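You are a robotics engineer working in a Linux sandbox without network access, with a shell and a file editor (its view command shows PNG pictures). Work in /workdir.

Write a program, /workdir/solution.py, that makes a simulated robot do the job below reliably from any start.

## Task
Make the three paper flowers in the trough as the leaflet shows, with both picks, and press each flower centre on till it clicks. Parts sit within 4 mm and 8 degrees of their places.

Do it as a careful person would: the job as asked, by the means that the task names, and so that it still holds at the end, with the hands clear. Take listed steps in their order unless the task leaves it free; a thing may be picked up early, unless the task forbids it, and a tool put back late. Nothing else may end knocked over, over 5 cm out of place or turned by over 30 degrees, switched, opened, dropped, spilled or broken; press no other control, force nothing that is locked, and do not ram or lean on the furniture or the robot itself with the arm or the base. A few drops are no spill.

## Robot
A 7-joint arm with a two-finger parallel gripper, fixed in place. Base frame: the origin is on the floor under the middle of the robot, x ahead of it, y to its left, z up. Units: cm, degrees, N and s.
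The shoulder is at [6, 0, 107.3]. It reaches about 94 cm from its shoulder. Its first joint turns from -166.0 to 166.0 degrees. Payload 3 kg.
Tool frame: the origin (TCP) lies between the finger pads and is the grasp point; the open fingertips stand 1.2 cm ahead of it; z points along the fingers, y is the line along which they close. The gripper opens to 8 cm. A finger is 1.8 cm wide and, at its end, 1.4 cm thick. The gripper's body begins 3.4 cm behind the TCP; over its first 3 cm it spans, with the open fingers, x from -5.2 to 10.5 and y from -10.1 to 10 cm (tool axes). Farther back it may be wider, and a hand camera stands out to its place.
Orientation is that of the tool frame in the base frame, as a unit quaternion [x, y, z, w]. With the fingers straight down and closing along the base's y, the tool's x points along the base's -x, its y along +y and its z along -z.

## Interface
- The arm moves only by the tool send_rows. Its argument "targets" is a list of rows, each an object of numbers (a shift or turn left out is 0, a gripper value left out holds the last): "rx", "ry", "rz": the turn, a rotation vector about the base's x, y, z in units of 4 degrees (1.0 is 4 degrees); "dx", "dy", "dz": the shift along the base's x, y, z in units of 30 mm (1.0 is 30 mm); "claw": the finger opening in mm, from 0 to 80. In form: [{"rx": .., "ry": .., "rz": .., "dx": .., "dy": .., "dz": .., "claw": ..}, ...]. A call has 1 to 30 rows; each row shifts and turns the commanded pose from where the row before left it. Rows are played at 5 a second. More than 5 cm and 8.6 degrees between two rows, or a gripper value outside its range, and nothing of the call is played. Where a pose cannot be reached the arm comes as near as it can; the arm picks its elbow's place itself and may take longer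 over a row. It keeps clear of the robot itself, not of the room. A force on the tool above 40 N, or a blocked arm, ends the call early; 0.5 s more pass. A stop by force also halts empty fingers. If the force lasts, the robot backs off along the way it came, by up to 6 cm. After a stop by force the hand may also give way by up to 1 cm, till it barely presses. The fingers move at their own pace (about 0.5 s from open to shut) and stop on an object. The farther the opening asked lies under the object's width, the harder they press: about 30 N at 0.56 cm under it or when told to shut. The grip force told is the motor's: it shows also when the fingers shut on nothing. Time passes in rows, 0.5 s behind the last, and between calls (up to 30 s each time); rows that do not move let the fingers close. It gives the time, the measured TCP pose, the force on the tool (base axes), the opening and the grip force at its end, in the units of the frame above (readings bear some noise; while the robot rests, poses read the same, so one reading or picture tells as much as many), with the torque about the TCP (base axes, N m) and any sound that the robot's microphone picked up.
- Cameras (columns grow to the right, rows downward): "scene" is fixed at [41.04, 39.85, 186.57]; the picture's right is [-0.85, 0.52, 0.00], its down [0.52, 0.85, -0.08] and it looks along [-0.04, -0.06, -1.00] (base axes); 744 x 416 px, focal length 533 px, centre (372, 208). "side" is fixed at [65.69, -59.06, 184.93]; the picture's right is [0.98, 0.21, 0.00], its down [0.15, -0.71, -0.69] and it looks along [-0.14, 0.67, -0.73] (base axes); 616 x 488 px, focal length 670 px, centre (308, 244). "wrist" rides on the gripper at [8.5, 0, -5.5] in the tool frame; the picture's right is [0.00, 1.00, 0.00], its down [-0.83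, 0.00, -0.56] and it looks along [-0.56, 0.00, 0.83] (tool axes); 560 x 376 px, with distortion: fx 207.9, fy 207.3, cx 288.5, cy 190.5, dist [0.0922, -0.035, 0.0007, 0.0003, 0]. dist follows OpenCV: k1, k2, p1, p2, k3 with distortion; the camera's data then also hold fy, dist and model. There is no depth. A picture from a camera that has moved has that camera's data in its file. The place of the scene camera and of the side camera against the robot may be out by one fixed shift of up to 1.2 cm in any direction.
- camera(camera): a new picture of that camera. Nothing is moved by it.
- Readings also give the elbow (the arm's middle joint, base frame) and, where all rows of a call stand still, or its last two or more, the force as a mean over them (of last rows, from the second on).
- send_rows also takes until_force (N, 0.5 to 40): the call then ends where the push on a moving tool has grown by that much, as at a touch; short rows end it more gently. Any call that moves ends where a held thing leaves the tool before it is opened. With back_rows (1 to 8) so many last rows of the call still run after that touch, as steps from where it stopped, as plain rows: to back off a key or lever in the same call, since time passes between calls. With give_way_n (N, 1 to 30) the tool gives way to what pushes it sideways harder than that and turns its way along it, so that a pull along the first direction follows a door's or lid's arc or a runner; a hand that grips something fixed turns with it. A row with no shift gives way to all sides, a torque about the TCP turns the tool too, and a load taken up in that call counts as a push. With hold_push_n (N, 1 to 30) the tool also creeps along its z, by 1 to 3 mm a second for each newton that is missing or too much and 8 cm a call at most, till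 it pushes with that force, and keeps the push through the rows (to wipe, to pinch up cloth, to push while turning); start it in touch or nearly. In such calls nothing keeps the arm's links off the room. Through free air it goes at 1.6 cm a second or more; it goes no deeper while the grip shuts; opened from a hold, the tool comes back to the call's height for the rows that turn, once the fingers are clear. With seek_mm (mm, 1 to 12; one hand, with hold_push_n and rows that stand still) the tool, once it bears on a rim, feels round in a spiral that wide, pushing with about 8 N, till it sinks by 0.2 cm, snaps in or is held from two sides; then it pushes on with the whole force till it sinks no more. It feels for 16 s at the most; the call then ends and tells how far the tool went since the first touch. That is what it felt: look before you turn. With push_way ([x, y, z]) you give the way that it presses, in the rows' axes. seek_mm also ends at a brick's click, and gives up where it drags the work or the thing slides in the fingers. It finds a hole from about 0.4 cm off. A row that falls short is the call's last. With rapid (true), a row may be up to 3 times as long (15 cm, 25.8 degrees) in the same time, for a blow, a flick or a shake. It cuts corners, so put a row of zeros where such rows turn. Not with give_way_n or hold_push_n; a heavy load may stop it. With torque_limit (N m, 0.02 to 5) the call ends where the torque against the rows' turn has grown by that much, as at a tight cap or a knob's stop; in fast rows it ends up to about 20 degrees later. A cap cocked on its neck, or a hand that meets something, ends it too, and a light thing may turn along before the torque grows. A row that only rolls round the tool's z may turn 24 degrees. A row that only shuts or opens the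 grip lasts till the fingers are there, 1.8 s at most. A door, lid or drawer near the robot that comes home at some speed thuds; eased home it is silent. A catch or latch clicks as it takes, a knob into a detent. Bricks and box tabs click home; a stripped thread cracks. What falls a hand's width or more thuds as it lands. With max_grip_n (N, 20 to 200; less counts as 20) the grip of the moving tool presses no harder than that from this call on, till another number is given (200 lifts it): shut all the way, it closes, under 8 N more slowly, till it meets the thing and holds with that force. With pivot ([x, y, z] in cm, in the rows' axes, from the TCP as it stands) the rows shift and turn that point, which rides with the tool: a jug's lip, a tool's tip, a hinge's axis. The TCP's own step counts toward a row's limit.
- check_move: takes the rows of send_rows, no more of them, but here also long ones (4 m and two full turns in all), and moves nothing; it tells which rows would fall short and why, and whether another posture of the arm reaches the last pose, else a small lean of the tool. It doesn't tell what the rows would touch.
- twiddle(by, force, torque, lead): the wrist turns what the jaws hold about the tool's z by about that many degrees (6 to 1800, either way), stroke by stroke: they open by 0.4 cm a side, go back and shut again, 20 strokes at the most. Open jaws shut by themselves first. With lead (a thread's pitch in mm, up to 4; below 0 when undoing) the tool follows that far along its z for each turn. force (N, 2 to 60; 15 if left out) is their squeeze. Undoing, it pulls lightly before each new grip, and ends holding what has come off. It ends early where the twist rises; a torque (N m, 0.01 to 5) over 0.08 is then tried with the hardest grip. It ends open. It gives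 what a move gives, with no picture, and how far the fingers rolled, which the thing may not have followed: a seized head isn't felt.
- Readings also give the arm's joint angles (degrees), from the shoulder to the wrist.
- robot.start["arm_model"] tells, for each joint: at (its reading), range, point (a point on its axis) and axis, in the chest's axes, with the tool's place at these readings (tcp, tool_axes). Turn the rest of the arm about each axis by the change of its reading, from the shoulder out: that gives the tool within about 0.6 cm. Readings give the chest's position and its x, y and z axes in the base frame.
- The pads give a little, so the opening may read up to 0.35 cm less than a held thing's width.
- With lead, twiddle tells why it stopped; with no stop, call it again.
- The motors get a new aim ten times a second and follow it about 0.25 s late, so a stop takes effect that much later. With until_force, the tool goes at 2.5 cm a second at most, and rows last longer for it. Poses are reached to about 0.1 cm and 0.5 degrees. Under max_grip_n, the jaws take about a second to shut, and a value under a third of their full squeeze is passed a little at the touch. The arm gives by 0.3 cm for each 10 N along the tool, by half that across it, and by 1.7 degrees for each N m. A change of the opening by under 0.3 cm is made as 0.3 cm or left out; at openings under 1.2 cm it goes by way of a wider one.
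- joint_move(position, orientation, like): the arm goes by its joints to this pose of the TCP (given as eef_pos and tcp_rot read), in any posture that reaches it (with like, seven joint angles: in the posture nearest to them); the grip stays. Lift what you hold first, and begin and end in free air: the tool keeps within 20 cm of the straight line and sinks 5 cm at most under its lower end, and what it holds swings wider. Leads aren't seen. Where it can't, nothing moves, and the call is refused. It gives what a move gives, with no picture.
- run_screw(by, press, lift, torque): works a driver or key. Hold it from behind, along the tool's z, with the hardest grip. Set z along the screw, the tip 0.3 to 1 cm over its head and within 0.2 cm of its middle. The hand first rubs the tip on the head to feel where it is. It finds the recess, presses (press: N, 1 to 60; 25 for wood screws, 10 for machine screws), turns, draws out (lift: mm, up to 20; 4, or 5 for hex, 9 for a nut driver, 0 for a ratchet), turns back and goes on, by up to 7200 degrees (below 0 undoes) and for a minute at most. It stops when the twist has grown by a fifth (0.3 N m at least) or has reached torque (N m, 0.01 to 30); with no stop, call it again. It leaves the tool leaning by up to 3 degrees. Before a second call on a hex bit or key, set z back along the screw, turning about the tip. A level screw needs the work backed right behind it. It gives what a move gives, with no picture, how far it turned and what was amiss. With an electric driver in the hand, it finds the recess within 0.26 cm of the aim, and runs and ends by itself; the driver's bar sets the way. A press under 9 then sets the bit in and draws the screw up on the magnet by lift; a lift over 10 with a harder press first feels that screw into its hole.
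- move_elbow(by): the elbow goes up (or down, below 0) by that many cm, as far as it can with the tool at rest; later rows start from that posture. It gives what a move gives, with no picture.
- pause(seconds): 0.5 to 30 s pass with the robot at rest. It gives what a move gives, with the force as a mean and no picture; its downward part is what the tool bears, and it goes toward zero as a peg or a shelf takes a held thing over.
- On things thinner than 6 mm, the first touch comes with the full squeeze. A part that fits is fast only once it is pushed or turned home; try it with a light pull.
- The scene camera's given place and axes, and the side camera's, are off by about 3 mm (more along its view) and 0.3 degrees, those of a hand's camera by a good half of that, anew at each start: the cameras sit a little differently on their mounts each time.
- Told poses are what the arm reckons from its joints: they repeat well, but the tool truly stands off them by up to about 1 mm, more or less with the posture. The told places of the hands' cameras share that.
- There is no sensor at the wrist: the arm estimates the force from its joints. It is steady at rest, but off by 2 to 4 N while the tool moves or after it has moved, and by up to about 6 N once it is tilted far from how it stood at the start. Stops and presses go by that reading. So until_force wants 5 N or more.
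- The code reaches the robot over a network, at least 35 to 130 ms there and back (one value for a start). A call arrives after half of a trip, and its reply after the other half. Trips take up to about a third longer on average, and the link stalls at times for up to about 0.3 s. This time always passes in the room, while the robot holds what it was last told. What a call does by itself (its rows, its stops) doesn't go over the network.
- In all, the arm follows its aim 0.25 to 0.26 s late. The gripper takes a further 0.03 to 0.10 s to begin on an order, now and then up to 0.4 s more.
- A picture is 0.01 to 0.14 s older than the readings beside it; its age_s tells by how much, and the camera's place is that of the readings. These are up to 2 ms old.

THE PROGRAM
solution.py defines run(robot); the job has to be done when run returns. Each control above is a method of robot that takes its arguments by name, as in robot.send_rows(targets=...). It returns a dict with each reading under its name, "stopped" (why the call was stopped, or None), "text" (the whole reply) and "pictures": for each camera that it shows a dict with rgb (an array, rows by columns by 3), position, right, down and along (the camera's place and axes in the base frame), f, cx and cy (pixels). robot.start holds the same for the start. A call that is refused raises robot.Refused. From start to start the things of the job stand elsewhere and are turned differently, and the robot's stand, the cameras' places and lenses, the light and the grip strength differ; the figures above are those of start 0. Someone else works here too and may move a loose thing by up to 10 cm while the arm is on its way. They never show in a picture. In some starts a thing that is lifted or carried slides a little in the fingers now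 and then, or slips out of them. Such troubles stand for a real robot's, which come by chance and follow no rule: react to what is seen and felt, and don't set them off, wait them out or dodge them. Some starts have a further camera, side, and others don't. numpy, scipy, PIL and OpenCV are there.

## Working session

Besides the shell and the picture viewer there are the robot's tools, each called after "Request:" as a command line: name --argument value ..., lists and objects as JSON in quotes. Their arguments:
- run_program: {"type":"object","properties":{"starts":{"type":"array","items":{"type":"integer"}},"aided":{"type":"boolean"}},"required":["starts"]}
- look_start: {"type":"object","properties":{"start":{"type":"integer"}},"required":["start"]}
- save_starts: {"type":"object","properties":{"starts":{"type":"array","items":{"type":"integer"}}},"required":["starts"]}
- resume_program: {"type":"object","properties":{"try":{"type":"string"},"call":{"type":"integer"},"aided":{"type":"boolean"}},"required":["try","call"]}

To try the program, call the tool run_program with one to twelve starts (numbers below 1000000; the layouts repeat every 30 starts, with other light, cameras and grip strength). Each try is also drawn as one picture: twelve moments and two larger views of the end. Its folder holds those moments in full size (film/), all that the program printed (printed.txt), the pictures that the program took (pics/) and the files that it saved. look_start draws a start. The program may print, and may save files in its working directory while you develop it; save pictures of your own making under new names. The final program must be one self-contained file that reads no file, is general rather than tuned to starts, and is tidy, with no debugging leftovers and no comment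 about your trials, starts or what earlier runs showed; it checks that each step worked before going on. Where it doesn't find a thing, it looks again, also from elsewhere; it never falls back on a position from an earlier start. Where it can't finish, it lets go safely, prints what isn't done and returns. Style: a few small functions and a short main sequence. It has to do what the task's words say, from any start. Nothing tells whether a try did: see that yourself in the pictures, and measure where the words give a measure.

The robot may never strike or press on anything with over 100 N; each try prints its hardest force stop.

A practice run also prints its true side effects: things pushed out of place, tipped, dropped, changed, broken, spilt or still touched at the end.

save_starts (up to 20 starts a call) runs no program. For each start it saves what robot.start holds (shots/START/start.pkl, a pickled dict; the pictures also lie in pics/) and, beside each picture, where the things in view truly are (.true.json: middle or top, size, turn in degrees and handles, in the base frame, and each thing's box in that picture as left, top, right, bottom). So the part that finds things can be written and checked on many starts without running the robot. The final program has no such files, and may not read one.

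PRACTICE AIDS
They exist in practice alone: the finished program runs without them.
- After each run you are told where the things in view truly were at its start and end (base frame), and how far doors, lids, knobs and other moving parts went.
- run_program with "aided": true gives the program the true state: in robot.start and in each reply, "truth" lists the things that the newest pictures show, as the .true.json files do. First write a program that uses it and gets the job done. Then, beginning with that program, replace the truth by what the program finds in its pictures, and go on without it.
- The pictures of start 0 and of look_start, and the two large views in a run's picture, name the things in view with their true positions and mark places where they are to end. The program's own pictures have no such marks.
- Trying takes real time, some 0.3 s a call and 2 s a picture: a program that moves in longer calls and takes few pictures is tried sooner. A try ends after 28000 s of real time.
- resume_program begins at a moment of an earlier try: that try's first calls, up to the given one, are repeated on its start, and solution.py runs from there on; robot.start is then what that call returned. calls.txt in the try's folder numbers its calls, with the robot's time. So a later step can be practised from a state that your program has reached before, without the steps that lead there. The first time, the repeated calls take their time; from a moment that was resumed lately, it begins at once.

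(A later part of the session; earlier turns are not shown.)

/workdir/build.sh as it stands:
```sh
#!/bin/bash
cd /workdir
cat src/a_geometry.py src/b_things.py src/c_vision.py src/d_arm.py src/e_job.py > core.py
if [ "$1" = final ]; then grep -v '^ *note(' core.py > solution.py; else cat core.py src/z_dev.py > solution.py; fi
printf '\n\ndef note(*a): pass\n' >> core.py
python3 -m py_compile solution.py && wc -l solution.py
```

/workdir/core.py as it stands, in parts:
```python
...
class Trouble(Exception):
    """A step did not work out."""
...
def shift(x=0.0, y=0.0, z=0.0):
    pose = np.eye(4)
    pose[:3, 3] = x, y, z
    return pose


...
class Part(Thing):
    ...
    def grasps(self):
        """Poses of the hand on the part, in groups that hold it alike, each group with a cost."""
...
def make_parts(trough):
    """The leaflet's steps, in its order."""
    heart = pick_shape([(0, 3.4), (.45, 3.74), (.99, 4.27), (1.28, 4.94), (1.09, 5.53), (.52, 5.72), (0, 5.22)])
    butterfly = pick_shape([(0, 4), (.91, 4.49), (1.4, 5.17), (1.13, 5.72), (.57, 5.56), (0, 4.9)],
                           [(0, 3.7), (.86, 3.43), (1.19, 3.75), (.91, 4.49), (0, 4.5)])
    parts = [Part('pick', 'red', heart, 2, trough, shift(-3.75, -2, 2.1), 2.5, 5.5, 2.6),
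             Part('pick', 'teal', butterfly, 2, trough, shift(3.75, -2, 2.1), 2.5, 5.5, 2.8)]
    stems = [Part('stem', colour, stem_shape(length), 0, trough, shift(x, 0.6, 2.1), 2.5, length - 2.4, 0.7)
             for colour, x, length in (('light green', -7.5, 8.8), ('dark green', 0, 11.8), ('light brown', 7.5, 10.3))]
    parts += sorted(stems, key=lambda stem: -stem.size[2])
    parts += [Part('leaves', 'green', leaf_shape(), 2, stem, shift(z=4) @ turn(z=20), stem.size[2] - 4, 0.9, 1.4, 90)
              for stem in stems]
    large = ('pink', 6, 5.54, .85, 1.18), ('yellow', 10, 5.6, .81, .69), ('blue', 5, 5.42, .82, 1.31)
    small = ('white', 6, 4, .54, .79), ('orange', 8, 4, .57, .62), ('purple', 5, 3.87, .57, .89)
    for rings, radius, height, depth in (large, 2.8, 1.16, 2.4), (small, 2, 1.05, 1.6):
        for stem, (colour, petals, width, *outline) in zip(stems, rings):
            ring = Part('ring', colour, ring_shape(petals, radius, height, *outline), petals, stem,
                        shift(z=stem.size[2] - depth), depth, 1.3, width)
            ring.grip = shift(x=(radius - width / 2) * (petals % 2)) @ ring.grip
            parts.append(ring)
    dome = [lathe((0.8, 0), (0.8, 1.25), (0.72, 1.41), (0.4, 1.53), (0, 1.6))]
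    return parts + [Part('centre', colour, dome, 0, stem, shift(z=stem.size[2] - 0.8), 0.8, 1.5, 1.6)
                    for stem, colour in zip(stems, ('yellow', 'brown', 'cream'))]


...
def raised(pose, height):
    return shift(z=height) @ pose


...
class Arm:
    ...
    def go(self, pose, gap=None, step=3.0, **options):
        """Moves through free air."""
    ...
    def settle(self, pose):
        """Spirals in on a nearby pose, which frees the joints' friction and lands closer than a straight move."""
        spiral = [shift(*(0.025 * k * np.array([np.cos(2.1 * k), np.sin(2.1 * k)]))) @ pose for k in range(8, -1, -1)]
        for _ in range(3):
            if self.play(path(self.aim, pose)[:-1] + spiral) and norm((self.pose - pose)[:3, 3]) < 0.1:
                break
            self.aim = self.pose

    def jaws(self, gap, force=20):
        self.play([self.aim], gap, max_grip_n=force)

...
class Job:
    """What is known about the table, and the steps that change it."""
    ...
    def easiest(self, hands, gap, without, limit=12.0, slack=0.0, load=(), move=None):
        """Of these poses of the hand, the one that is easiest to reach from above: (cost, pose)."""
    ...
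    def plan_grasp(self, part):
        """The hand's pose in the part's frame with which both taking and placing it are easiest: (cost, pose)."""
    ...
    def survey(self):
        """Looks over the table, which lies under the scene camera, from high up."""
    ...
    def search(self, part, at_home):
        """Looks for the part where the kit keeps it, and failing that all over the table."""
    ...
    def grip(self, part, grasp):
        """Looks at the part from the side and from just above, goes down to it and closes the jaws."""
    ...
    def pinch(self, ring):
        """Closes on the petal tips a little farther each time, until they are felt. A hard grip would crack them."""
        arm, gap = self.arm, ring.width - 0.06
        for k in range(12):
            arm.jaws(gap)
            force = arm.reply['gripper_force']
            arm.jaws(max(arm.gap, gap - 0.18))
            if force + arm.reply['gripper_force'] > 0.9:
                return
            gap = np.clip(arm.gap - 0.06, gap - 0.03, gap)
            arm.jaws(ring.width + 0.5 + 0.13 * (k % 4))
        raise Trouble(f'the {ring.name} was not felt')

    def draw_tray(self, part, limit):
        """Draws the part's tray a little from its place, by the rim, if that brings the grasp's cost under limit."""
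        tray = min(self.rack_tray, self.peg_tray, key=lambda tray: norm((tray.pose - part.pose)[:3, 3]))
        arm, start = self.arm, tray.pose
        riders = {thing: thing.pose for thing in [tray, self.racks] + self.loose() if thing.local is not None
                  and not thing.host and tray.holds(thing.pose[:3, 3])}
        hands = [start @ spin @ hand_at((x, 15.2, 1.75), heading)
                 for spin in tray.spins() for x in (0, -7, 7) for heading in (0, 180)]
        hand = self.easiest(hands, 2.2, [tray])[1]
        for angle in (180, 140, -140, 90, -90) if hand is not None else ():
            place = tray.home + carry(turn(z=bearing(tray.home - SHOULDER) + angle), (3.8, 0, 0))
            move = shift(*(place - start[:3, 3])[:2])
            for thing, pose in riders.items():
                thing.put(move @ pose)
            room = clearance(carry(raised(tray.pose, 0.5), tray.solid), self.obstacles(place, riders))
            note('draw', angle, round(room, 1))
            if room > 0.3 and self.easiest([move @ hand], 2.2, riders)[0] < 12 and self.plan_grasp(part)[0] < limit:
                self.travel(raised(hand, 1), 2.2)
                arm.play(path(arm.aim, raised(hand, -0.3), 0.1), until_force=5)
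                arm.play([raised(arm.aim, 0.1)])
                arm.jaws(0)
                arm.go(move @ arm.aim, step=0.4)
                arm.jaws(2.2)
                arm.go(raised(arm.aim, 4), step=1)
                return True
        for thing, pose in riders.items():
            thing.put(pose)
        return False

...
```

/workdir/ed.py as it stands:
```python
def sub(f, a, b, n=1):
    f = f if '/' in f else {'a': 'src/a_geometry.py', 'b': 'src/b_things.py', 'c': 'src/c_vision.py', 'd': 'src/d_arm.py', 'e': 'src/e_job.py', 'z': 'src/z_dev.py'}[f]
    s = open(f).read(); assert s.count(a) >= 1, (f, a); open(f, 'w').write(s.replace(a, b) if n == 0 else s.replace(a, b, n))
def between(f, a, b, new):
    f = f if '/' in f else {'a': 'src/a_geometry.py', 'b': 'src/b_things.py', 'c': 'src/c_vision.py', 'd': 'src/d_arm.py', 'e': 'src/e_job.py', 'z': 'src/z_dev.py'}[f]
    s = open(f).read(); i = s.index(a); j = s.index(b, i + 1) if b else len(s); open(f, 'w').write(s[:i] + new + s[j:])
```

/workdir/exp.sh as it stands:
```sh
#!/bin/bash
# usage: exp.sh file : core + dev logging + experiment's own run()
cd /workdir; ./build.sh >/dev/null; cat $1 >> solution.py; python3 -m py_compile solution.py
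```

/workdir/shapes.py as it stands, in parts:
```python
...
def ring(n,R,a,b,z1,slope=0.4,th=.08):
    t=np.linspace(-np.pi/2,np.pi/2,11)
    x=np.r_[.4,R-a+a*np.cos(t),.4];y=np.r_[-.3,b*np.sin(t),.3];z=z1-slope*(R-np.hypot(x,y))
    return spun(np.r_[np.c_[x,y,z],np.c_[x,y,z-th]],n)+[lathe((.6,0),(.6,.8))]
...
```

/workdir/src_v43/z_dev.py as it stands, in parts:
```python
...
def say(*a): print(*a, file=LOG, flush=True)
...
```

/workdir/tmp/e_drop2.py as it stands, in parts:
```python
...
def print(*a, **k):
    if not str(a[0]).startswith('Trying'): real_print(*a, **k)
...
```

```bash
cd /workdir && cat > tmp/e_pinch3.py <<'E'

def test_pinch(self, ring):
    arm = self.arm; home = arm.aim
    for dy in 0, 0.08, -0.08, 0:
        arm.settle(home @ shift(y=dy)); out = []
        for k, d in enumerate(np.arange(0.15, -0.13, -0.03)):
            arm.jaws(ring.width + d); a = arm.gap - ring.width, arm.reply['gripper_force']
            arm.jaws(max(arm.gap, ring.width + d - 0.18)); b = arm.gap - ring.width, arm.reply['gripper_force']
            out.append((d, *a, *b))
            arm.jaws(ring.width + 0.5 + 0.13 * (k % 4))
            if a[1] + b[1] > 3: break
        say('PINCH', ring.name, dy, ' | '.join('%+.2f %+.2f %.1f %+.2f %.1f' % o for o in out))
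Job.pinch = test_pinch
def real_run(robot):
    job = Job(robot); job.survey()
    job.search(job.parts[8], True)
    for part in job.parts[8:14]:
        try:
            job.grip(part, job.plan_grasp(part)[1])
        except Exception as e: say('EXC', repr(e))
        job.arm.go(raised(job.arm.aim, 5))
E
./exp.sh tmp/e_pinch3.py
```

```text
(no output)
```

Request:
run_program --starts '[103,110,64,84]' --aided true

```text
start 103: the program ran to its end; ended at 19 s after 16 calls; force stops 0; side effects: none; picture: runs/046_start103/film.png
truly, at the start (base frame, cm): flower trough middle [48.9, 39.6, 77.4], turned 8.0 degrees; short stem middle [77.9, 24.0, 79.9], turned -50.0 degrees; leaf pair middle [31.0, 46.6, 76.7], turned -50.0 degrees; large petal ring middle [35.7, 65.5, 76.9], turned -40.0 degrees; small petal ring middle [36.5, 53.2, 76.8], turned -40.0 degrees; long stem middle [82.1, 19.0, 81.4], turned -50.0 degrees; leaf pair middle [24.5, 52.1, 76.7], turned -35.0 degrees; large petal ring middle [29.2, 70.9, 76.9], turned -40.0 degrees; small petal ring middle [29.9, 58.6, 76.8], turned -40.0 degrees; medium stem middle [73.8, 29.0, 80.6], turned -50.0 degrees; leaf pair middle [18.0, 57.5, 76.7], turned -20.0 degrees; large petal ring middle [42.3, 60.0, 76.9], turned -40.0 degrees; small petal ring middle [23.5, 64.0, 76.8], turned -40.0 degrees; heart pick middle [73.2, 15.5, 78.3], turned -50.0 degrees; butterfly pick middle [68.4, 21.3, 78.3], turned -50.0 degrees; flower centre middle [72.0, 0.8, 76.3], turned 175.0 degrees
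truly, at the end (base frame, cm): flower trough middle [48.9, 39.6, 77.4], turned 8.0 degrees; short stem middle [77.9, 24.0, 79.9], turned -50.0 degrees; leaf pair middle [31.0, 46.6, 76.7], turned -50.0 degrees; large petal ring middle [35.7, 65.5, 76.9], turned -40.0 degrees; small petal ring middle [36.5, 53.2, 76.8], turned -40.0 degrees; long stem middle [82.1, 19.0, 81.4], turned -50.0 degrees; leaf pair middle [24.5, 52.1, 76.7], turned -35.0 degrees; large petal ring middle [29.2, 70.9, 76.9], turned -40.0 degrees; small petal ring middle [29.9, 58.6, 76.8], turned -40.0 degrees; medium stem middle [73.8, 29.0, 80.6], turned -50.0 degrees; leaf pair middle [18.0, 57.5, 76.7], turned -20.0 degrees; large petal ring middle [42.3, 60.0, 76.9], turned -40.0 degrees; small petal ring middle [23.5, 64.0, 76.8], turned -40.0 degrees; heart pick middle [73.2, 15.5, 78.3], turned -50.0 degrees; butterfly pick middle [68.4, 21.3, 78.3], turned -50.0 degrees; flower centre middle [72.0, 0.8, 76.3], turned 175.0 degrees
calls 16 pics 5 cpu 2 done 0

start 110: the program ran to its end; ended at 20 s after 16 calls; force stops 0; side effects: none; picture: runs/046_start110/film.png
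truly, at the start (base frame, cm): flower trough middle [50.7, 39.9, 77.4], turned 55.0 degrees; short stem middle [80.7, 19.1, 79.9], turned -45.0 degrees; leaf pair middle [31.4, 44.3, 76.7], turned -56.0 degrees; large petal ring middle [38.0, 62.6, 76.9], turned -46.0 degrees; small petal ring middle [37.5, 50.3, 76.8], turned -46.0 degrees; long stem middle [85.3, 14.5, 81.4], turned -45.0 degrees; leaf pair middle [25.5, 50.4, 76.7], turned -41.0 degrees; large petal ring middle [32.0, 68.7, 76.9], turned -46.0 degrees; small petal ring middle [31.6, 56.3, 76.8], turned -46.0 degrees; medium stem middle [76.1, 23.7, 80.6], turned -45.0 degrees; leaf pair middle [19.5, 56.5, 76.7], turned -26.0 degrees; large petal ring middle [44.0, 56.5, 76.9], turned -46.0 degrees; small petal ring middle [25.7, 62.4, 76.8], turned -46.0 degrees; heart pick middle [76.8, 10.3, 78.3], turned -45.0 degrees; butterfly pick middle [71.5, 15.6, 78.3], turned -45.0 degrees; flower centre middle [85.3, 4.9, 76.3], turned -157.0 degrees
truly, at the end (base frame, cm): flower trough middle [50.7, 39.9, 77.4], turned 55.0 degrees; short stem middle [80.7, 19.1, 79.9], turned -45.0 degrees; leaf pair middle [31.4, 44.3, 76.7], turned -56.0 degrees; large petal ring middle [38.0, 62.6, 76.9], turned -46.0 degrees; small petal ring middle [37.5, 50.3, 76.8], turned -46.0 degrees; long stem middle [85.3, 14.5, 81.4], turned -45.0 degrees; leaf pair middle [25.5, 50.4, 76.7], turned -41.0 degrees; large petal ring middle [32.0, 68.7, 76.9], turned -46.0 degrees; small petal ring middle [31.6, 56.3, 76.8], turned -46.0 degrees; medium stem middle [76.1, 23.7, 80.6], turned -45.0 degrees; leaf pair middle [19.5, 56.5, 76.7], turned -26.0 degrees; large petal ring middle [44.0, 56.5, 76.9],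 turned -46.0 degrees; small petal ring middle [25.7, 62.4, 76.8], turned -46.0 degrees; heart pick middle [76.8, 10.3, 78.3], turned -45.0 degrees; butterfly pick middle [71.5, 15.6, 78.3], turned -45.0 degrees; flower centre middle [85.3, 4.9, 76.3], turned -157.0 degrees
calls 16 pics 5 cpu 2 done 0

start 64: the program ran to its end; ended at 21 s after 16 calls; force stops 0; side effects: none; picture: runs/046_start64/film.png
truly, at the start (base frame, cm): flower trough middle [51.1, 31.4, 77.4], turned 161.0 degrees; short stem middle [82.5, 19.7, 79.9], turned -44.0 degrees; leaf pair middle [28.3, 45.5, 76.7], turned -60.0 degrees; large petal ring middle [36.1, 63.3, 76.9], turned -50.0 degrees; small petal ring middle [34.8, 51.0, 76.8], turned -50.0 degrees; long stem middle [87.2, 15.2, 81.4], turned -44.0 degrees; leaf pair middle [22.8, 51.9, 76.7], turned -45.0 degrees; large petal ring middle [30.6, 69.7, 76.9], turned -50.0 degrees; small petal ring middle [29.3, 57.4, 76.8], turned -50.0 degrees; medium stem middle [77.9, 24.2, 80.6], turned -44.0 degrees; leaf pair middle [17.3, 58.4, 76.7], turned -30.0 degrees; large petal ring middle [41.7, 56.7, 76.9], turned -50.0 degrees; small petal ring middle [23.8, 63.9, 76.8], turned -50.0 degrees; heart pick middle [78.8, 10.8, 78.3], turned -44.0 degrees; butterfly pick middle [73.4, 16.0, 78.3], turned -44.0 degrees; flower centre middle [77.9, 5.3, 76.3], turned 41.0 degrees
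truly, at the end (base frame, cm): flower trough middle [51.1, 31.4, 77.4], turned 161.0 degrees; short stem middle [82.5, 19.7, 79.9], turned -44.0 degrees; leaf pair middle [28.3, 45.5, 76.7], turned -60.0 degrees; large petal ring middle [36.1, 63.3, 76.9], turned -50.0 degrees; small petal ring middle [34.8, 51.0, 76.8], turned -50.0 degrees; long stem middle [87.2, 15.2, 81.4], turned -44.0 degrees; leaf pair middle [22.8, 51.9, 76.7], turned -45.0 degrees; large petal ring middle [30.6, 69.7, 76.9], turned -50.0 degrees; small petal ring middle [29.3, 57.4, 76.8], turned -50.0 degrees; medium stem middle [77.9, 24.2, 80.6], turned -44.0 degrees; leaf pair middle [17.3, 58.4, 76.7], turned -30.0 degrees; large petal ring middle [41.7, 56.7, 76.9], turned -50.0 degrees; small petal ring middle [23.8, 63.9, 76.8], turned -50.0 degrees; heart pick middle [78.8, 10.8, 78.3], turned -44.0 degrees; butterfly pick middle [73.4, 16.0, 78.3], turned -44.0 degrees; flower centre middle [77.9, 5.3, 76.3], turned 41.0 degrees
calls 16 pics 5 cpu 2 done 0

start 84: the program ran to its end; ended at 19 s after 19 calls; force stops 0; side effects: none; picture: runs/046_start84/film.png
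truly, at the start (base frame, cm): flower trough middle [60.8, 48.8, 77.4], turned -74.0 degrees; short stem middle [83.5, 31.4, 79.9], turned -42.0 degrees; leaf pair middle [37.6, 53.0, 76.7], turned -50.0 degrees; large petal ring middle [42.4, 71.9, 76.9], turned -40.0 degrees; small petal ring middle [43.1, 59.5, 76.8], turned -40.0 degrees; long stem middle [88.3, 27.0, 81.4], turned -42.0 degrees; leaf pair middle [31.1, 58.5, 76.7], turned -35.0 degrees; large petal ring middle [35.9, 77.4, 76.9], turned -40.0 degrees; small petal ring middle [36.6, 65.0, 76.8], turned -40.0 degrees; medium stem middle [78.7, 35.8, 80.6], turned -42.0 degrees; leaf pair middle [24.6, 64.0, 76.7], turned -20.0 degrees; large petal ring middle [48.9, 66.3, 76.9], turned -40.0 degrees; small petal ring middle [30.1, 70.5, 76.8], turned -40.0 degrees; heart pick middle [80.0, 22.4, 78.3], turned -42.0 degrees; butterfly pick middle [74.5, 27.4, 78.3], turned -42.0 degrees; flower centre middle [65.7, 17.2, 76.3], turned -179.0 degrees
truly, at the end (base frame, cm): flower trough middle [60.8, 48.8, 77.4], turned -74.0 degrees; short stem middle [83.5, 31.4, 79.9], turned -42.0 degrees; leaf pair middle [37.6, 53.0, 76.7], turned -50.0 degrees; large petal ring middle [42.4, 71.9, 76.9], turned -40.0 degrees; small petal ring middle [43.1, 59.5, 76.8], turned -40.0 degrees; long stem middle [88.3, 27.0, 81.4], turned -42.0 degrees; leaf pair middle [31.1, 58.5, 76.7], turned -35.0 degrees; large petal ring middle [35.9, 77.4, 76.9], turned -40.0 degrees; small petal ring middle [36.6, 65.0, 76.8], turned -40.0 degrees; medium stem middle [78.7, 35.8, 80.6], turned -42.0 degrees; leaf pair middle [24.6, 64.0, 76.7], turned -20.0 degrees; large petal ring middle [48.9, 66.3, 76.9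], turned -40.0 degrees; small petal ring middle [30.1, 70.5, 76.8], turned -40.0 degrees; heart pick middle [80.0, 22.4, 78.3], turned -42.0 degrees; butterfly pick middle [74.5, 27.4, 78.3], turned -42.0 degrees; flower centre middle [65.7, 17.2, 76.3], turned -179.0 degrees
calls 19 pics 5 cpu 2 done 0
```

```bash
cd /workdir && grep -h -E "EXC|PINCH" runs/046*/log.txt | head
```

```text
EXC ValueError('matmul: Input operand 0 does not have enough dimensions (has 0, gufunc core with signature (n?,k),(k,m?)->(n?,m?) requires 1)')
EXC ValueError('matmul: Input operand 0 does not have enough dimensions (has 0, gufunc core with signature (n?,k),(k,m?)->(n?,m?) requires 1)')
EXC ValueError('matmul: Input operand 0 does not have enough dimensions (has 0, gufunc core with signature (n?,k),(k,m?)->(n?,m?) requires 1)')
EXC ValueError('matmul: Input operand 0 does not have enough dimensions (has 0, gufunc core with signature (n?,k),(k,m?)->(n?,m?) requires 1)')
EXC ValueError('matmul: Input operand 0 does not have enough dimensions (has 0, gufunc core with signature (n?,k),(k,m?)->(n?,m?) requires 1)')
EXC ValueError('matmul: Input operand 0 does not have enough dimensions (has 0, gufunc core with signature (n?,k),(k,m?)->(n?,m?) requires 1)')
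EXC ValueError('matmul: Input operand 0 does not have enough dimensions (has 0, gufunc core with signature (n?,k),(k,m?)->(n?,m?) requires 1)')
EXC ValueError('matmul: Input operand 0 does not have enough dimensions (has 0, gufunc core with signature (n?,k),(k,m?)->(n?,m?) requires 1)')
EXC ValueError('matmul: Input operand 0 does not have enough dimensions (has 0, gufunc core with signature (n?,k),(k,m?)->(n?,m?) requires 1)')
EXC ValueError('matmul: Input operand 0 does not have enough dimensions (has 0, gufunc core with signature (n?,k),(k,m?)->(n?,m?) requires 1)')
```

```bash
cd /workdir && python3 - <<'E'
from ed import *
sub('tmp/e_pinch3.py', "job.grip(part, job.plan_grasp(part)[1])", "job.grip(part, inv(part.pose) @ job.easiest(next(part.grasps())[1], part.width + 0.8, (part,), 30)[1])")
E
./exp.sh tmp/e_pinch3.py
```

```text
(no output)
```

Request:
run_program --starts '[103,110,64]' --aided true

```text
start 103: the program ran to its end; ended at 764 s after 771 calls; force stops 0; side effects: none; picture: runs/047_start103/film.png
truly, at the start (base frame, cm): flower trough middle [48.9, 39.6, 77.4], turned 8.0 degrees; short stem middle [77.9, 24.0, 79.9], turned -50.0 degrees; leaf pair middle [31.0, 46.6, 76.7], turned -50.0 degrees; large petal ring middle [35.7, 65.5, 76.9], turned -40.0 degrees; small petal ring middle [36.5, 53.2, 76.8], turned -40.0 degrees; long stem middle [82.1, 19.0, 81.4], turned -50.0 degrees; leaf pair middle [24.5, 52.1, 76.7], turned -35.0 degrees; large petal ring middle [29.2, 70.9, 76.9], turned -40.0 degrees; small petal ring middle [29.9, 58.6, 76.8], turned -40.0 degrees; medium stem middle [73.8, 29.0, 80.6], turned -50.0 degrees; leaf pair middle [18.0, 57.5, 76.7], turned -20.0 degrees; large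 petal ring middle [42.3, 60.0, 76.9], turned -40.0 degrees; small petal ring middle [23.5, 64.0, 76.8], turned -40.0 degrees; heart pick middle [73.2, 15.5, 78.3], turned -50.0 degrees; butterfly pick middle [68.4, 21.3, 78.3], turned -50.0 degrees; flower centre middle [72.0, 0.8, 76.3], turned 175.0 degrees
truly, at the end (base frame, cm): flower trough middle [48.9, 39.6, 77.4], turned 8.0 degrees; short stem middle [77.9, 24.0, 79.9], turned -50.0 degrees; leaf pair middle [31.0, 46.6, 76.7], turned -50.0 degrees; large petal ring middle [35.6, 65.5, 76.9], turned -41.0 degrees; small petal ring middle [36.5, 53.1, 76.8], turned -39.0 degrees; long stem middle [82.1, 19.0, 81.4], turned -50.0 degrees; leaf pair middle [24.5, 52.0, 76.7], turned -35.0 degrees; large petal ring middle [29.1, 70.9, 76.9], turned -40.0 degrees; small petal ring middle [29.8, 58.5, 76.8], turned -39.0 degrees; medium stem middle [73.8, 29.0, 80.6], turned -50.0 degrees; leaf pair middle [17.9, 57.5, 76.7], turned -20.0 degrees; large petal ring middle [42.2, 60.0, 76.9], turned -40.0 degrees; small petal ring middle [23.4, 63.9, 76.8], turned -40.0 degrees; heart pick middle [73.2, 15.5, 78.3], turned -50.0 degrees; butterfly pick middle [68.4, 21.3, 78.3], turned -50.0 degrees; flower centre middle [72.0, 0.8, 76.3], turned 175.0 degrees
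calls 771 pics 17 cpu 5 done 0

start 110: the program ran to its end; ended at 830 s after 771 calls; force stops 0; side effects: none; picture: runs/047_start110/film.png
truly, at the start (base frame, cm): flower trough middle [50.7, 39.9, 77.4], turned 55.0 degrees; short stem middle [80.7, 19.1, 79.9], turned -45.0 degrees; leaf pair middle [31.4, 44.3, 76.7], turned -56.0 degrees; large petal ring middle [38.0, 62.6, 76.9], turned -46.0 degrees; small petal ring middle [37.5, 50.3, 76.8], turned -46.0 degrees; long stem middle [85.3, 14.5, 81.4], turned -45.0 degrees; leaf pair middle [25.5, 50.4, 76.7], turned -41.0 degrees; large petal ring middle [32.0, 68.7, 76.9], turned -46.0 degrees; small petal ring middle [31.6, 56.3, 76.8], turned -46.0 degrees; medium stem middle [76.1, 23.7, 80.6], turned -45.0 degrees; leaf pair middle [19.5, 56.5, 76.7], turned -26.0 degrees; large petal ring middle [44.0, 56.5, 76.9], turned -46.0 degrees; small petal ring middle [25.7, 62.4, 76.8], turned -46.0 degrees; heart pick middle [76.8, 10.3, 78.3], turned -45.0 degrees; butterfly pick middle [71.5, 15.6, 78.3], turned -45.0 degrees; flower centre middle [85.3, 4.9, 76.3], turned -157.0 degrees
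truly, at the end (base frame, cm): flower trough middle [50.7, 39.9, 77.4], turned 55.0 degrees; short stem middle [80.7, 19.1, 79.9], turned -45.0 degrees; leaf pair middle [31.4, 44.3, 76.7], turned -56.0 degrees; large petal ring middle [38.0, 62.6, 76.9], turned -45.0 degrees; small petal ring middle [37.6, 50.2, 76.8], turned -44.0 degrees; long stem middle [85.3, 14.5, 81.4], turned -45.0 degrees; leaf pair middle [25.5, 50.4, 76.7], turned -41.0 degrees; large petal ring middle [32.1, 68.7, 76.9], turned -46.0 degrees; small petal ring middle [31.6, 56.3, 76.8], turned -46.0 degrees; medium stem middle [76.1, 23.7, 80.6], turned -45.0 degrees; leaf pair middle [19.6, 56.5, 76.7], turned -26.0 degrees; large petal ring middle [44.0, 56.5, 76.9], turned -45.0 degrees; small petal ring middle [25.7, 62.3, 76.8], turned -46.0 degrees; heart pick middle [76.8, 10.3, 78.3], turned -45.0 degrees; butterfly pick middle [71.5, 15.6, 78.3], turned -45.0 degrees; flower centre middle [85.3, 4.9, 76.3], turned -157.0 degrees
calls 771 pics 17 cpu 5 done 0

start 64: the program ran to its end; ended at 853 s after 795 calls; force stops 0; side effects: none; picture: runs/047_start64/film.png
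truly, at the start (base frame, cm): flower trough middle [51.1, 31.4, 77.4], turned 161.0 degrees; short stem middle [82.5, 19.7, 79.9], turned -44.0 degrees; leaf pair middle [28.3, 45.5, 76.7], turned -60.0 degrees; large petal ring middle [36.1, 63.3, 76.9], turned -50.0 degrees; small petal ring middle [34.8, 51.0, 76.8], turned -50.0 degrees; long stem middle [87.2, 15.2, 81.4], turned -44.0 degrees; leaf pair middle [22.8, 51.9, 76.7], turned -45.0 degrees; large petal ring middle [30.6, 69.7, 76.9], turned -50.0 degrees; small petal ring middle [29.3, 57.4, 76.8], turned -50.0 degrees; medium stem middle [77.9, 24.2, 80.6], turned -44.0 degrees; leaf pair middle [17.3, 58.4, 76.7], turned -30.0 degrees; large petal ring middle [41.7, 56.7, 76.9], turned -50.0 degrees; small petal ring middle [23.8, 63.9, 76.8], turned -50.0 degrees; heart pick middle [78.8, 10.8, 78.3], turned -44.0 degrees; butterfly pick middle [73.4, 16.0, 78.3], turned -44.0 degrees; flower centre middle [77.9, 5.3, 76.3], turned 41.0 degrees
truly, at the end (base frame, cm): flower trough middle [51.1, 31.4, 77.4], turned 161.0 degrees; short stem middle [82.5, 19.7, 79.9], turned -44.0 degrees; leaf pair middle [28.3, 45.5, 76.7], turned -60.0 degrees; large petal ring middle [36.2, 63.3, 76.9], turned -50.0 degrees; small petal ring middle [34.8, 51.0, 76.8], turned -50.0 degrees; long stem middle [87.2, 15.2, 81.4], turned -44.0 degrees; leaf pair middle [22.8, 51.9, 76.7], turned -45.0 degrees; large petal ring middle [30.6, 69.7, 76.9], turned -50.0 degrees; small petal ring middle [29.3, 57.4, 76.8], turned -51.0 degrees; medium stem middle [77.9, 24.2, 80.6], turned -44.0 degrees; leaf pair middle [17.3, 58.4, 76.7], turned -30.0 degrees; large petal ring middle [41.7, 56.7, 76.9],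 turned -50.0 degrees; small petal ring middle [23.8, 63.9, 76.8], turned -50.0 degrees; heart pick middle [78.8, 10.8, 78.3], turned -44.0 degrees; butterfly pick middle [73.4, 16.0, 78.3], turned -44.0 degrees; flower centre middle [77.9, 5.3, 76.3], turned 41.0 degrees
calls 795 pics 17 cpu 5 done 0
```

```bash
cd /workdir && grep -h -E "EXC|PINCH" runs/047*/log.txt | awk '{print}' | python3 -c "
import sys,re
for l in sys.stdin:
    if l.startswith('EXC'): print(l); continue
    h,rest=l[:l.index('+0.15')],l[l.index('+0.15'):]
    it=[x.split() for x in rest.split('|')]
    print(h[6:].replace(' ring',''),' '.join('%d:%d/%s%s'%(round(float(a[0])*100),round(float(a[1])*100),a[2],'' if a[1]==a[3] else '>%d/%s'%(round(float(a[3])*100),a[4])) for a in it if float(a[2])+float(a[4])>0.35))
"
```

```text
pink 0  9:8/0.4 6:-3/0.6 3:0/0.7 0:4/0.9 -3:-3/0.4 -6:-21/1.0 -9:-10/1.1 -12:-21/1.4
pink 0.08  9:8/0.2 6:0/0.5 3:4/0.7 0:4/0.1 -6:-21/1.9
pink -0.08  12:11/0.1 0:4/0.4 -6:-7/1.7 -9:-21/2.2>-25/1.1
pink 0  9:8/0.7 6:-3/0.1 3:0/1.0 0:0/0.1 -6:-7/0.9 -9:-25/1.4 -12:-14/0.6
yellow 0  -6:-2/1.0 -9:-9/0.3
yellow 0.08  15:12/0.8 12:12/0.5 6:2/0.4 -6:-2/1.0 -9:-9/0.9
yellow -0.08  6:2/0.4 -6:-6/0.5 -9:-13/0.8 -12:-27/1.3
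yellow 0  -6:-2/0.8 -9:-9/0.6
blue 0  -6:-6/1.1 -9:-9/0.9
blue 0.08  3:2/0.0 -6:-6/0.4 -9:-9/0.8 -12:-24/2.8>-27/1.0
blue -0.08  -3:-2/1.3 -9:-24/2.9>-31/0.8
blue 0  -6:-6/1.1 -9:-27/2.2>-31/1.3
white 0  3:0/0.2 0:0/0.4 -6:-8/1.4 -9:-22/3.9
white 0.08  15:18/0.2 6:0/0.6 -6:-4/0.9 -9:-8/1.3 -12:-22/3.3
white -0.08  3:0/0.5 0:0/0.3 -6:-8/1.0 -9:-11/1.0
white 0  -6:-8/1.1 -9:-22/3.9
orange 0  -3:-4/0.6 -6:-22/3.4
orange 0.08  6:0/0.9 -6:-8/0.6 -9:-22/4.2
orange -0.08  6:0/1.0 -6:-8/0.8 -9:-22/3.4
orange 0  6:0/1.0 0:0/0.1 -6:-8/1.4 -9:-22/4.3
purple 0  -6:-5/0.3 -9:-23/3.5
purple 0.08  0:-2/0.1 -6:-20/3.9
purple -0.08  -6:-5/0.5 -9:-5/0.7
purple 0  -3:-5/0.1 -6:-2/0.8 -9:-9/1.2
pink 0  6:8/0.3 0:0/0.9 -3:-12/1.0 -6:-8/0.3 -9:-8/0.7 -12:-16/0.4
pink 0.08  6:0/0.5 3:0/0.9 0:4/1.0 -6:-4/0.9 -9:-24/3.1
pink -0.08  3:8/0.2 0:0/0.3 -6:-8/0.5 -9:-66/14.1>-8/0.0
pink 0  
yellow 0  0:-2/0.5 -6:-6/1.2 -9:-6/0.8
yellow 0.08  6:-2/1.1 0:-2/0.9 -6:-6/1.2 -9:-6/0.9 -12:-14/0.8
yellow -0.08  0:-2/0.9 -6:-26/2.0
yellow 0  -6:-6/1.0
blue 0  -6:-8/0.9
blue 0.08  
blue -0.08  
blue 0  
white 0  6:-2/1.0 0:2/0.5 -6:-6/0.9 -9:-22/4.6
white 0.08  12:10/0.2 9:10/0.4 3:2/0.3 0:2/0.3 -6:-6/0.8 -9:-22/4.7
white -0.08  3:2/0.2 -6:-6/1.1 -9:-22/4.8
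white 0  6:-2/0.1 -6:-6/0.8 -9:-22/4.2
orange 0  6:-2/0.1>2/0.3 3:2/0.4 0:2/0.3 -6:-6/1.2 -9:-22/3.4
orange 0.08  3:2/0.1 -6:-6/1.6 -9:-22/4.4
orange -0.08  6:-2/1.0 3:2/0.3 -6:-6/0.7 -9:-22/4.5
orange 0  6:-2/0.7 3:2/0.1 -6:-6/1.1 -9:-22/4.6
purple 0  -3:-5/0.8 -6:-5/0.1 -9:-9/2.0
purple 0.08  6:3/0.1 -6:-5/0.5 -9:-20/3.6
purple -0.08  0:-1/0.8 -6:-16/5.0>-20/3.7
purple 0  6:-1/0.4 3:-1/0.0 -6:-9/0.6 -9:-5/0.6
pink 0  6:0/0.7 3:4/1.0 0:4/1.2 -6:-3/0.9 -9:-10/0.8 -12:-24/1.4
pink 0.08  3:4/1.1 0:4/1.4 -6:-3/0.6 -9:-10/1.0 -12:-24/1.0
pink -0.08  6:7/0.4 3:0/1.1 0:0/0.7 -6:-7/0.4 -9:-24/2.8>-27/1.2
pink 0  3:4/0.6 0:4/0.8 -3:-13/0.9 -6:-3/0.4 -9:-10/0.3 -12:-24/1.2
yellow 0  3:1/0.6 0:1/0.7 -6:-9/0.6 -9:-6/0.9 -12:-13/1.0
yellow 0.08  3:1/0.2 -6:-9/1.2 -9:-6/0.6
yellow -0.08  -6:-6/1.0
yellow 0  -3:-6/1.1 -6:-2/0.9 -9:-13/0.3 -12:-30/0.8
blue 0  -6:-5/0.8 -9:-29/2.0
blue 0.08  -6:-8/1.3 -9:-8/0.8 -12:-12/0.6
blue -0.08  3:-1/0.8 -6:-8/1.2 -9:-5/0.8 -12:-15/0.4
blue 0  6:-1/1.1 0:-1/0.3 -6:-5/0.7 -9:-29/0.8
white 0  0:-2/0.4 -6:-6/1.5>-9/1.0 -9:-6/0.8
white 0.08  0:-2/0.6 -6:-12/7.3>-23/3.4
white -0.08  6:-2/0.2 3:1/0.5 -3:-6/0.6 -6:-6/0.4 -9:-23/3.8
white 0  6:-2/0.9 3:1/0.2 0:1/0.4 -6:-9/1.4 -9:-6/0.9
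orange 0  6:-2/1.1 0:-2/0.3 -6:-23/4.1
orange 0.08  0:-2/0.4 -6:-9/1.5 -9:-6/0.4
orange -0.08  -6:-6/1.1 -9:-23/3.3
orange 0  0:-2/0.4 -6:-9/0.7 -9:-6/0.8
purple 0  0:-3/0.8 -3:-10/1.4 -6:-10/0.9>-6/0.9 -9:-6/1.4
purple 0.08  -6:-10/0.9 -9:-6/1.0
purple -0.08  6:-6/0.4 -3:-3/0.8 -6:-3/0.4 -9:-10/1.4
purple 0  -6:-10/1.2 -9:-6/1.1 -12:-10/1.7
```

```bash
cd /workdir && cat > tmp/p48.py <<'E'
from ed import *
between('e', "        arm, gap = self.arm, ring.width - 0.06", "    def draw_tray", '''        arm, gap = self.arm, ring.width - 0.02
        for k in range(15):
            arm.jaws(gap)
            force = arm.reply['gripper_force']
            arm.jaws(max(arm.gap, gap - 0.18))
            if force + arm.reply['gripper_force'] > 1.5 - 10 * min(ring.width - arm.gap, 0.06):
                return
            gap = np.clip(arm.gap - 0.02, gap - 0.03, gap - 0.005)
            arm.jaws(ring.width + 0.5 + 0.11 * (k % 4))
        raise Trouble(f'the {ring.name} was not felt')

''')
sub('b', "('pink', 6, 5.54,", "('pink', 6, 5.6,")
E
PYTHONPATH=. python3 tmp/p48.py
cat > tmp/e_pinch4.py <<'E'

real_pinch = Job.pinch
def test_pinch(self, ring):
    arm = self.arm; home = arm.aim; out = []; real = arm.jaws
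    for dy in 0, 0.08, -0.08, 0.04, -0.1, 0.1, -0.04, 0, 0.12, -0.06:
        arm.settle(home @ shift(y=dy)); seq = []
        def jaws(g, f=20):
            real(g, f); seq.append((g - ring.width, arm.gap - ring.width, arm.reply['gripper_force']))
        arm.jaws = jaws
        try: real_pinch(self, ring)
        except Trouble: pass
        arm.jaws = real
        out.append('%d:%d/%d/%.1f' % (len(seq) // 3 + 1, round(100 * seq[-2][0]), round(100 * seq[-1][1]), max(s[2] for s in seq)))
        arm.jaws(ring.width + 2); arm.jaws(ring.width + 0.8)
    say('PINCH', ring.name, *out)
Job.pinch = test_pinch
def real_run(robot):
    job = Job(robot); job.survey()
    job.search(job.parts[8], True)
    for part in job.parts[8:14]:
        try:
            job.grip(part, inv(part.pose) @ job.easiest(next(part.grasps())[1], part.width + 0.8, (part,), 30)[1])
        except Exception as e: say('EXC', repr(e))
        job.arm.go(raised(job.arm.aim, 5))
E
./exp.sh tmp/e_pinch4.py
```

```text
(no output)
```

Request:
run_program --starts '[105,110,84]' --aided true

```text
start 105: the program ran to its end; ended at 1279 s after 1125 calls; force stops 0; side effects: none; picture: runs/048_start105/film.png
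truly, at the start (base frame, cm): flower trough middle [53.4, 32.9, 77.4], turned 163.0 degrees; short stem middle [80.7, 19.2, 79.9], turned -45.0 degrees; leaf pair middle [34.7, 42.9, 76.7], turned -55.0 degrees; large petal ring middle [40.9, 61.3, 76.9], turned -45.0 degrees; small petal ring middle [40.6, 49.0, 76.8], turned -45.0 degrees; long stem middle [85.3, 14.6, 81.4], turned -45.0 degrees; leaf pair middle [28.6, 48.9, 76.7], turned -40.0 degrees; large petal ring middle [34.8, 67.3, 76.9], turned -45.0 degrees; small petal ring middle [34.6, 54.9, 76.8], turned -45.0 degrees; medium stem middle [76.1, 23.8, 80.6], turned -45.0 degrees; leaf pair middle [22.5, 54.8, 76.7], turned -25.0 degrees; large petal ring middle [47.0, 55.3, 76.9], turned -45.0 degrees; small petal ring middle [28.6, 60.8, 76.8], turned -45.0 degrees; heart pick middle [76.8, 10.3, 78.3], turned -45.0 degrees; butterfly pick middle [71.5, 15.6, 78.3], turned -45.0 degrees; flower centre middle [67.5, 0.1, 76.3], turned 3.0 degrees
truly, at the end (base frame, cm): flower trough middle [53.4, 32.9, 77.4], turned 163.0 degrees; short stem middle [80.7, 19.2, 79.9], turned -45.0 degrees; leaf pair middle [34.6, 42.9, 76.7], turned -54.0 degrees; large petal ring middle [40.8, 61.3, 76.9], turned -44.0 degrees; small petal ring middle [40.6, 49.0, 76.8], turned -43.0 degrees; long stem middle [85.3, 14.6, 81.4], turned -45.0 degrees; leaf pair middle [28.6, 48.8, 76.7], turned -39.0 degrees; large petal ring middle [34.8, 67.3, 76.9], turned -45.0 degrees; small petal ring middle [34.6, 54.9, 76.8], turned -27.0 degrees; medium stem middle [76.1, 23.8, 80.6], turned -45.0 degrees; leaf pair middle [22.5, 54.8, 76.7], turned -24.0 degrees; large petal ring middle [47.0, 55.3, 76.9],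 turned -47.0 degrees; small petal ring middle [28.5, 60.8, 76.8], turned -44.0 degrees; heart pick middle [76.8, 10.3, 78.3], turned -45.0 degrees; butterfly pick middle [71.5, 15.6, 78.3], turned -45.0 degrees; flower centre middle [67.5, 0.1, 76.3], turned 3.0 degrees
calls 1125 pics 17 cpu 5 done 0

start 110: the program ran to its end; ended at 914 s after 744 calls; force stops 0; side effects: none; picture: runs/048_start110/film.png
truly, at the start (base frame, cm): flower trough middle [50.7, 39.9, 77.4], turned 55.0 degrees; short stem middle [80.7, 19.1, 79.9], turned -45.0 degrees; leaf pair middle [31.4, 44.3, 76.7], turned -56.0 degrees; large petal ring middle [38.0, 62.6, 76.9], turned -46.0 degrees; small petal ring middle [37.5, 50.3, 76.8], turned -46.0 degrees; long stem middle [85.3, 14.5, 81.4], turned -45.0 degrees; leaf pair middle [25.5, 50.4, 76.7], turned -41.0 degrees; large petal ring middle [32.0, 68.7, 76.9], turned -46.0 degrees; small petal ring middle [31.6, 56.3, 76.8], turned -46.0 degrees; medium stem middle [76.1, 23.7, 80.6], turned -45.0 degrees; leaf pair middle [19.5, 56.5, 76.7], turned -26.0 degrees; large petal ring middle [44.0, 56.5, 76.9], turned -46.0 degrees; small petal ring middle [25.7, 62.4, 76.8], turned -46.0 degrees; heart pick middle [76.8, 10.3, 78.3], turned -45.0 degrees; butterfly pick middle [71.5, 15.6, 78.3], turned -45.0 degrees; flower centre middle [85.3, 4.9, 76.3], turned -157.0 degrees
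truly, at the end (base frame, cm): flower trough middle [50.7, 39.9, 77.4], turned 55.0 degrees; short stem middle [80.7, 19.1, 79.9], turned -45.0 degrees; leaf pair middle [31.4, 44.3, 76.7], turned -56.0 degrees; large petal ring middle [38.1, 62.6, 76.9], turned -47.0 degrees; small petal ring middle [37.5, 50.3, 76.8], turned -44.0 degrees; long stem middle [85.3, 14.5, 81.4], turned -45.0 degrees; leaf pair middle [25.5, 50.4, 76.7], turned -41.0 degrees; large petal ring middle [32.1, 68.7, 76.9], turned -46.0 degrees; small petal ring middle [31.6, 56.3, 76.8], turned -47.0 degrees; medium stem middle [76.1, 23.7, 80.6], turned -45.0 degrees; leaf pair middle [19.5, 56.4, 76.7], turned -26.0 degrees; large petal ring middle [44.1, 56.5, 76.9], turned -45.0 degrees; small petal ring middle [25.7, 62.4, 76.8], turned -45.0 degrees; heart pick middle [76.8, 10.3, 78.3], turned -45.0 degrees; butterfly pick middle [71.5, 15.6, 78.3], turned -45.0 degrees; flower centre middle [85.3, 4.9, 76.3], turned -157.0 degrees
calls 744 pics 17 cpu 5 done 0

start 84: the program ran to its end; ended at 583 s after 491 calls; force stops 0; side effects: none; picture: runs/048_start84/film.png
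truly, at the start (base frame, cm): flower trough middle [60.8, 48.8, 77.4], turned -74.0 degrees; short stem middle [83.5, 31.4, 79.9], turned -42.0 degrees; leaf pair middle [37.6, 53.0, 76.7], turned -50.0 degrees; large petal ring middle [42.4, 71.9, 76.9], turned -40.0 degrees; small petal ring middle [43.1, 59.5, 76.8], turned -40.0 degrees; long stem middle [88.3, 27.0, 81.4], turned -42.0 degrees; leaf pair middle [31.1, 58.5, 76.7], turned -35.0 degrees; large petal ring middle [35.9, 77.4, 76.9], turned -40.0 degrees; small petal ring middle [36.6, 65.0, 76.8], turned -40.0 degrees; medium stem middle [78.7, 35.8, 80.6], turned -42.0 degrees; leaf pair middle [24.6, 64.0, 76.7], turned -20.0 degrees; large petal ring middle [48.9, 66.3, 76.9], turned -40.0 degrees; small petal ring middle [30.1, 70.5, 76.8], turned -40.0 degrees; heart pick middle [80.0, 22.4, 78.3], turned -42.0 degrees; butterfly pick middle [74.5, 27.4, 78.3], turned -42.0 degrees; flower centre middle [65.7, 17.2, 76.3], turned -179.0 degrees
truly, at the end (base frame, cm): flower trough middle [60.8, 48.8, 77.4], turned -74.0 degrees; short stem middle [83.5, 31.4, 79.9], turned -42.0 degrees; leaf pair middle [37.7, 53.1, 76.7], turned -50.0 degrees; large petal ring middle [42.5, 71.9, 76.9], turned -40.0 degrees; small petal ring middle [43.2, 59.7, 76.8], turned -42.0 degrees; long stem middle [88.3, 27.0, 81.4], turned -42.0 degrees; leaf pair middle [31.2, 58.6, 76.7], turned -35.0 degrees; large petal ring middle [36.0, 77.4, 76.9], turned -40.0 degrees; small petal ring middle [36.7, 65.1, 76.8], turned -39.0 degrees; medium stem middle [78.7, 35.8, 80.6], turned -42.0 degrees; leaf pair middle [24.7, 64.1, 76.7], turned -20.0 degrees; large petal ring middle [49.1, 66.4, 76.9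], turned -41.0 degrees; small petal ring middle [30.3, 70.6, 76.8], turned -44.0 degrees; heart pick middle [80.0, 22.4, 78.3], turned -42.0 degrees; butterfly pick middle [74.5, 27.4, 78.3], turned -42.0 degrees; flower centre middle [65.7, 17.2, 76.3], turned -179.0 degrees
calls 491 pics 13 cpu 4 done 0
```

```bash
cd /workdir && grep -h -E "EXC|PINCH" runs/048*/log.txt
```

```text
PINCH pink ring 7:-5/-8/1.3 2:-2/-3/1.2 5:-4/-32/4.7 7:-5/-20/1.7 8:-8/-27/1.8 5:-6/-20/1.0 6:-7/-27/1.5 2:-2/-6/0.8 3:-5/-20/1.6 3:-5/-3/1.2
PINCH yellow ring 7:-5/-6/1.0 2:-2/-3/0.9 6:-5/-6/0.9 4:-5/-8/1.3 2:-2/-3/1.2 7:-5/-6/1.3 6:-5/-6/1.3 2:-2/-3/1.0 4:-5/-8/0.9 2:-2/-3/0.8
PINCH blue ring 7:-5/-7/0.8 6:-4/-7/0.8 4:-6/-26/3.0 7:-5/-7/1.6 4:-5/-7/0.9 2:-2/-2/1.1 4:-5/-7/0.8 1:-2/-2/0.9 4:-6/-26/1.7 3:-4/-24/1.1
PINCH white ring 6:-4/-4/1.4 8:-6/-18/3.5 4:-6/-6/1.3 1:-2/1/0.9 1:-2/-4/1.0 6:-4/-4/1.2 3:-5/-2/1.1 6:-4/-6/1.1 2:-2/-4/0.8 5:-5/-16/2.9
PINCH orange ring 2:-2/-4/0.9 5:-5/-18/3.5 8:-7/-9/1.1 6:-4/-6/1.1 7:-9/-9/0.6 10:-11/-14/0.9 14:-14/-16/1.1 14:-14/-16/0.8 6:-4/-9/0.8 13:-17/-16/1.0
PINCH purple ring 4:-6/-8/1.0 5:-6/-17/3.2 3:-3/-5/0.7 8:-6/-8/1.4 8:-6/-8/1.6 2:-2/-3/0.9 8:-6/-8/1.3 2:-2/-3/0.9 3:-3/-5/0.8 8:-6/-8/1.1
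PINCH pink ring 6:-4/-6/1.0 2:-2/-6/0.9 2:-4/-2/1.1 6:-8/-26/1.2 4:-4/-10/0.8 1:-2/-6/0.6 2:-5/-6/0.9 2:-4/-2/0.9 2:-4/-2/0.9 5:-4/-6/0.8
PINCH yellow ring 1:-2/-6/1.1 2:-4/-2/1.1 1:-2/-10/1.3 3:-3/-6/0.7 1:-2/-2/1.2 5:-5/-6/1.0 4:-3/-6/0.8 2:-4/-2/1.1 4:-3/-6/1.2 1:-2/-6/1.4
PINCH blue ring 2:-2/-8/0.9 1:-2/-4/1.0 4:-6/-8/1.5 4:-3/-4/0.8 1:-2/-4/1.0 9:-8/-8/0.9 8:-5/-8/1.1 4:-3/-8/1.1 1:-2/-4/1.1 1:-2/-4/0.9
PINCH white ring 4:-3/-6/1.3 1:-2/-2/1.1 4:-5/-6/1.8 4:-3/-6/1.0 1:-2/-2/1.1 3:-3/-6/1.6 1:-2/-2/1.4 1:-2/-2/1.3 9:-6/-22/6.9 6:-4/-6/1.5
PINCH orange ring 4:-3/-6/0.7 1:-2/-6/1.2 2:-4/-2/0.9 5:-4/-6/0.8 2:-4/-2/0.8 4:-3/-6/1.5 1:-2/-6/0.9 1:-2/-2/1.1 2:-4/-2/1.0 4:-3/-6/1.5
PINCH purple ring 4:-6/-9/0.9 4:-3/-5/1.1 1:-2/-5/0.9 1:-2/-5/0.8 1:-2/-1/1.2 8:-6/-9/1.1 4:-6/-5/0.8 1:-2/-5/0.8 4:-4/-9/1.3 4:-7/-5/1.0
EXC ValueError('matmul: Input operand 1 does not have enough dimensions (has 0, gufunc core with signature (n?,k),(k,m?)->(n?,m?) requires 1)')
EXC ValueError('matmul: Input operand 1 does not have enough dimensions (has 0, gufunc core with signature (n?,k),(k,m?)->(n?,m?) requires 1)')
PINCH blue ring 1:-2/-2/1.0 2:-2/-5/0.9 2:-5/-2/1.1 6:-4/-7/1.5 1:-2/-5/0.9 4:-5/-7/1.0 2:-2/-5/0.9 1:-2/-2/1.4 2:-4/1/1.0 3:-5/-13/1.0
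PINCH white ring 6:-4/-6/1.2 1:-2/-3/0.8 4:-6/-6/1.2 1:-2/-6/0.8 5:-6/-6/1.8 4:-3/-8/1.8 1:-2/-6/0.8 4:-6/-6/1.3 4:-6/-8/1.7 5:-4/-3/1.1
PINCH orange ring 5:-4/-3/0.9 5:-4/-3/1.2 2:-2/-6/1.2 4:-6/-6/1.3 1:-2/-3/0.9 4:-3/-6/1.5 1:-2/-6/1.1 1:-2/-3/1.2 1:-2/-3/0.8 2:-2/-6/1.2
PINCH purple ring 5:-4/-4/0.9 5:-4/-6/0.9 4:-6/-9/1.4 1:-2/-6/1.3 1:-2/-4/1.1 4:-4/-6/1.5 1:-2/-1/0.8 4:-3/-6/1.2 1:-2/-1/1.0 4:-4/-6/1.1
```

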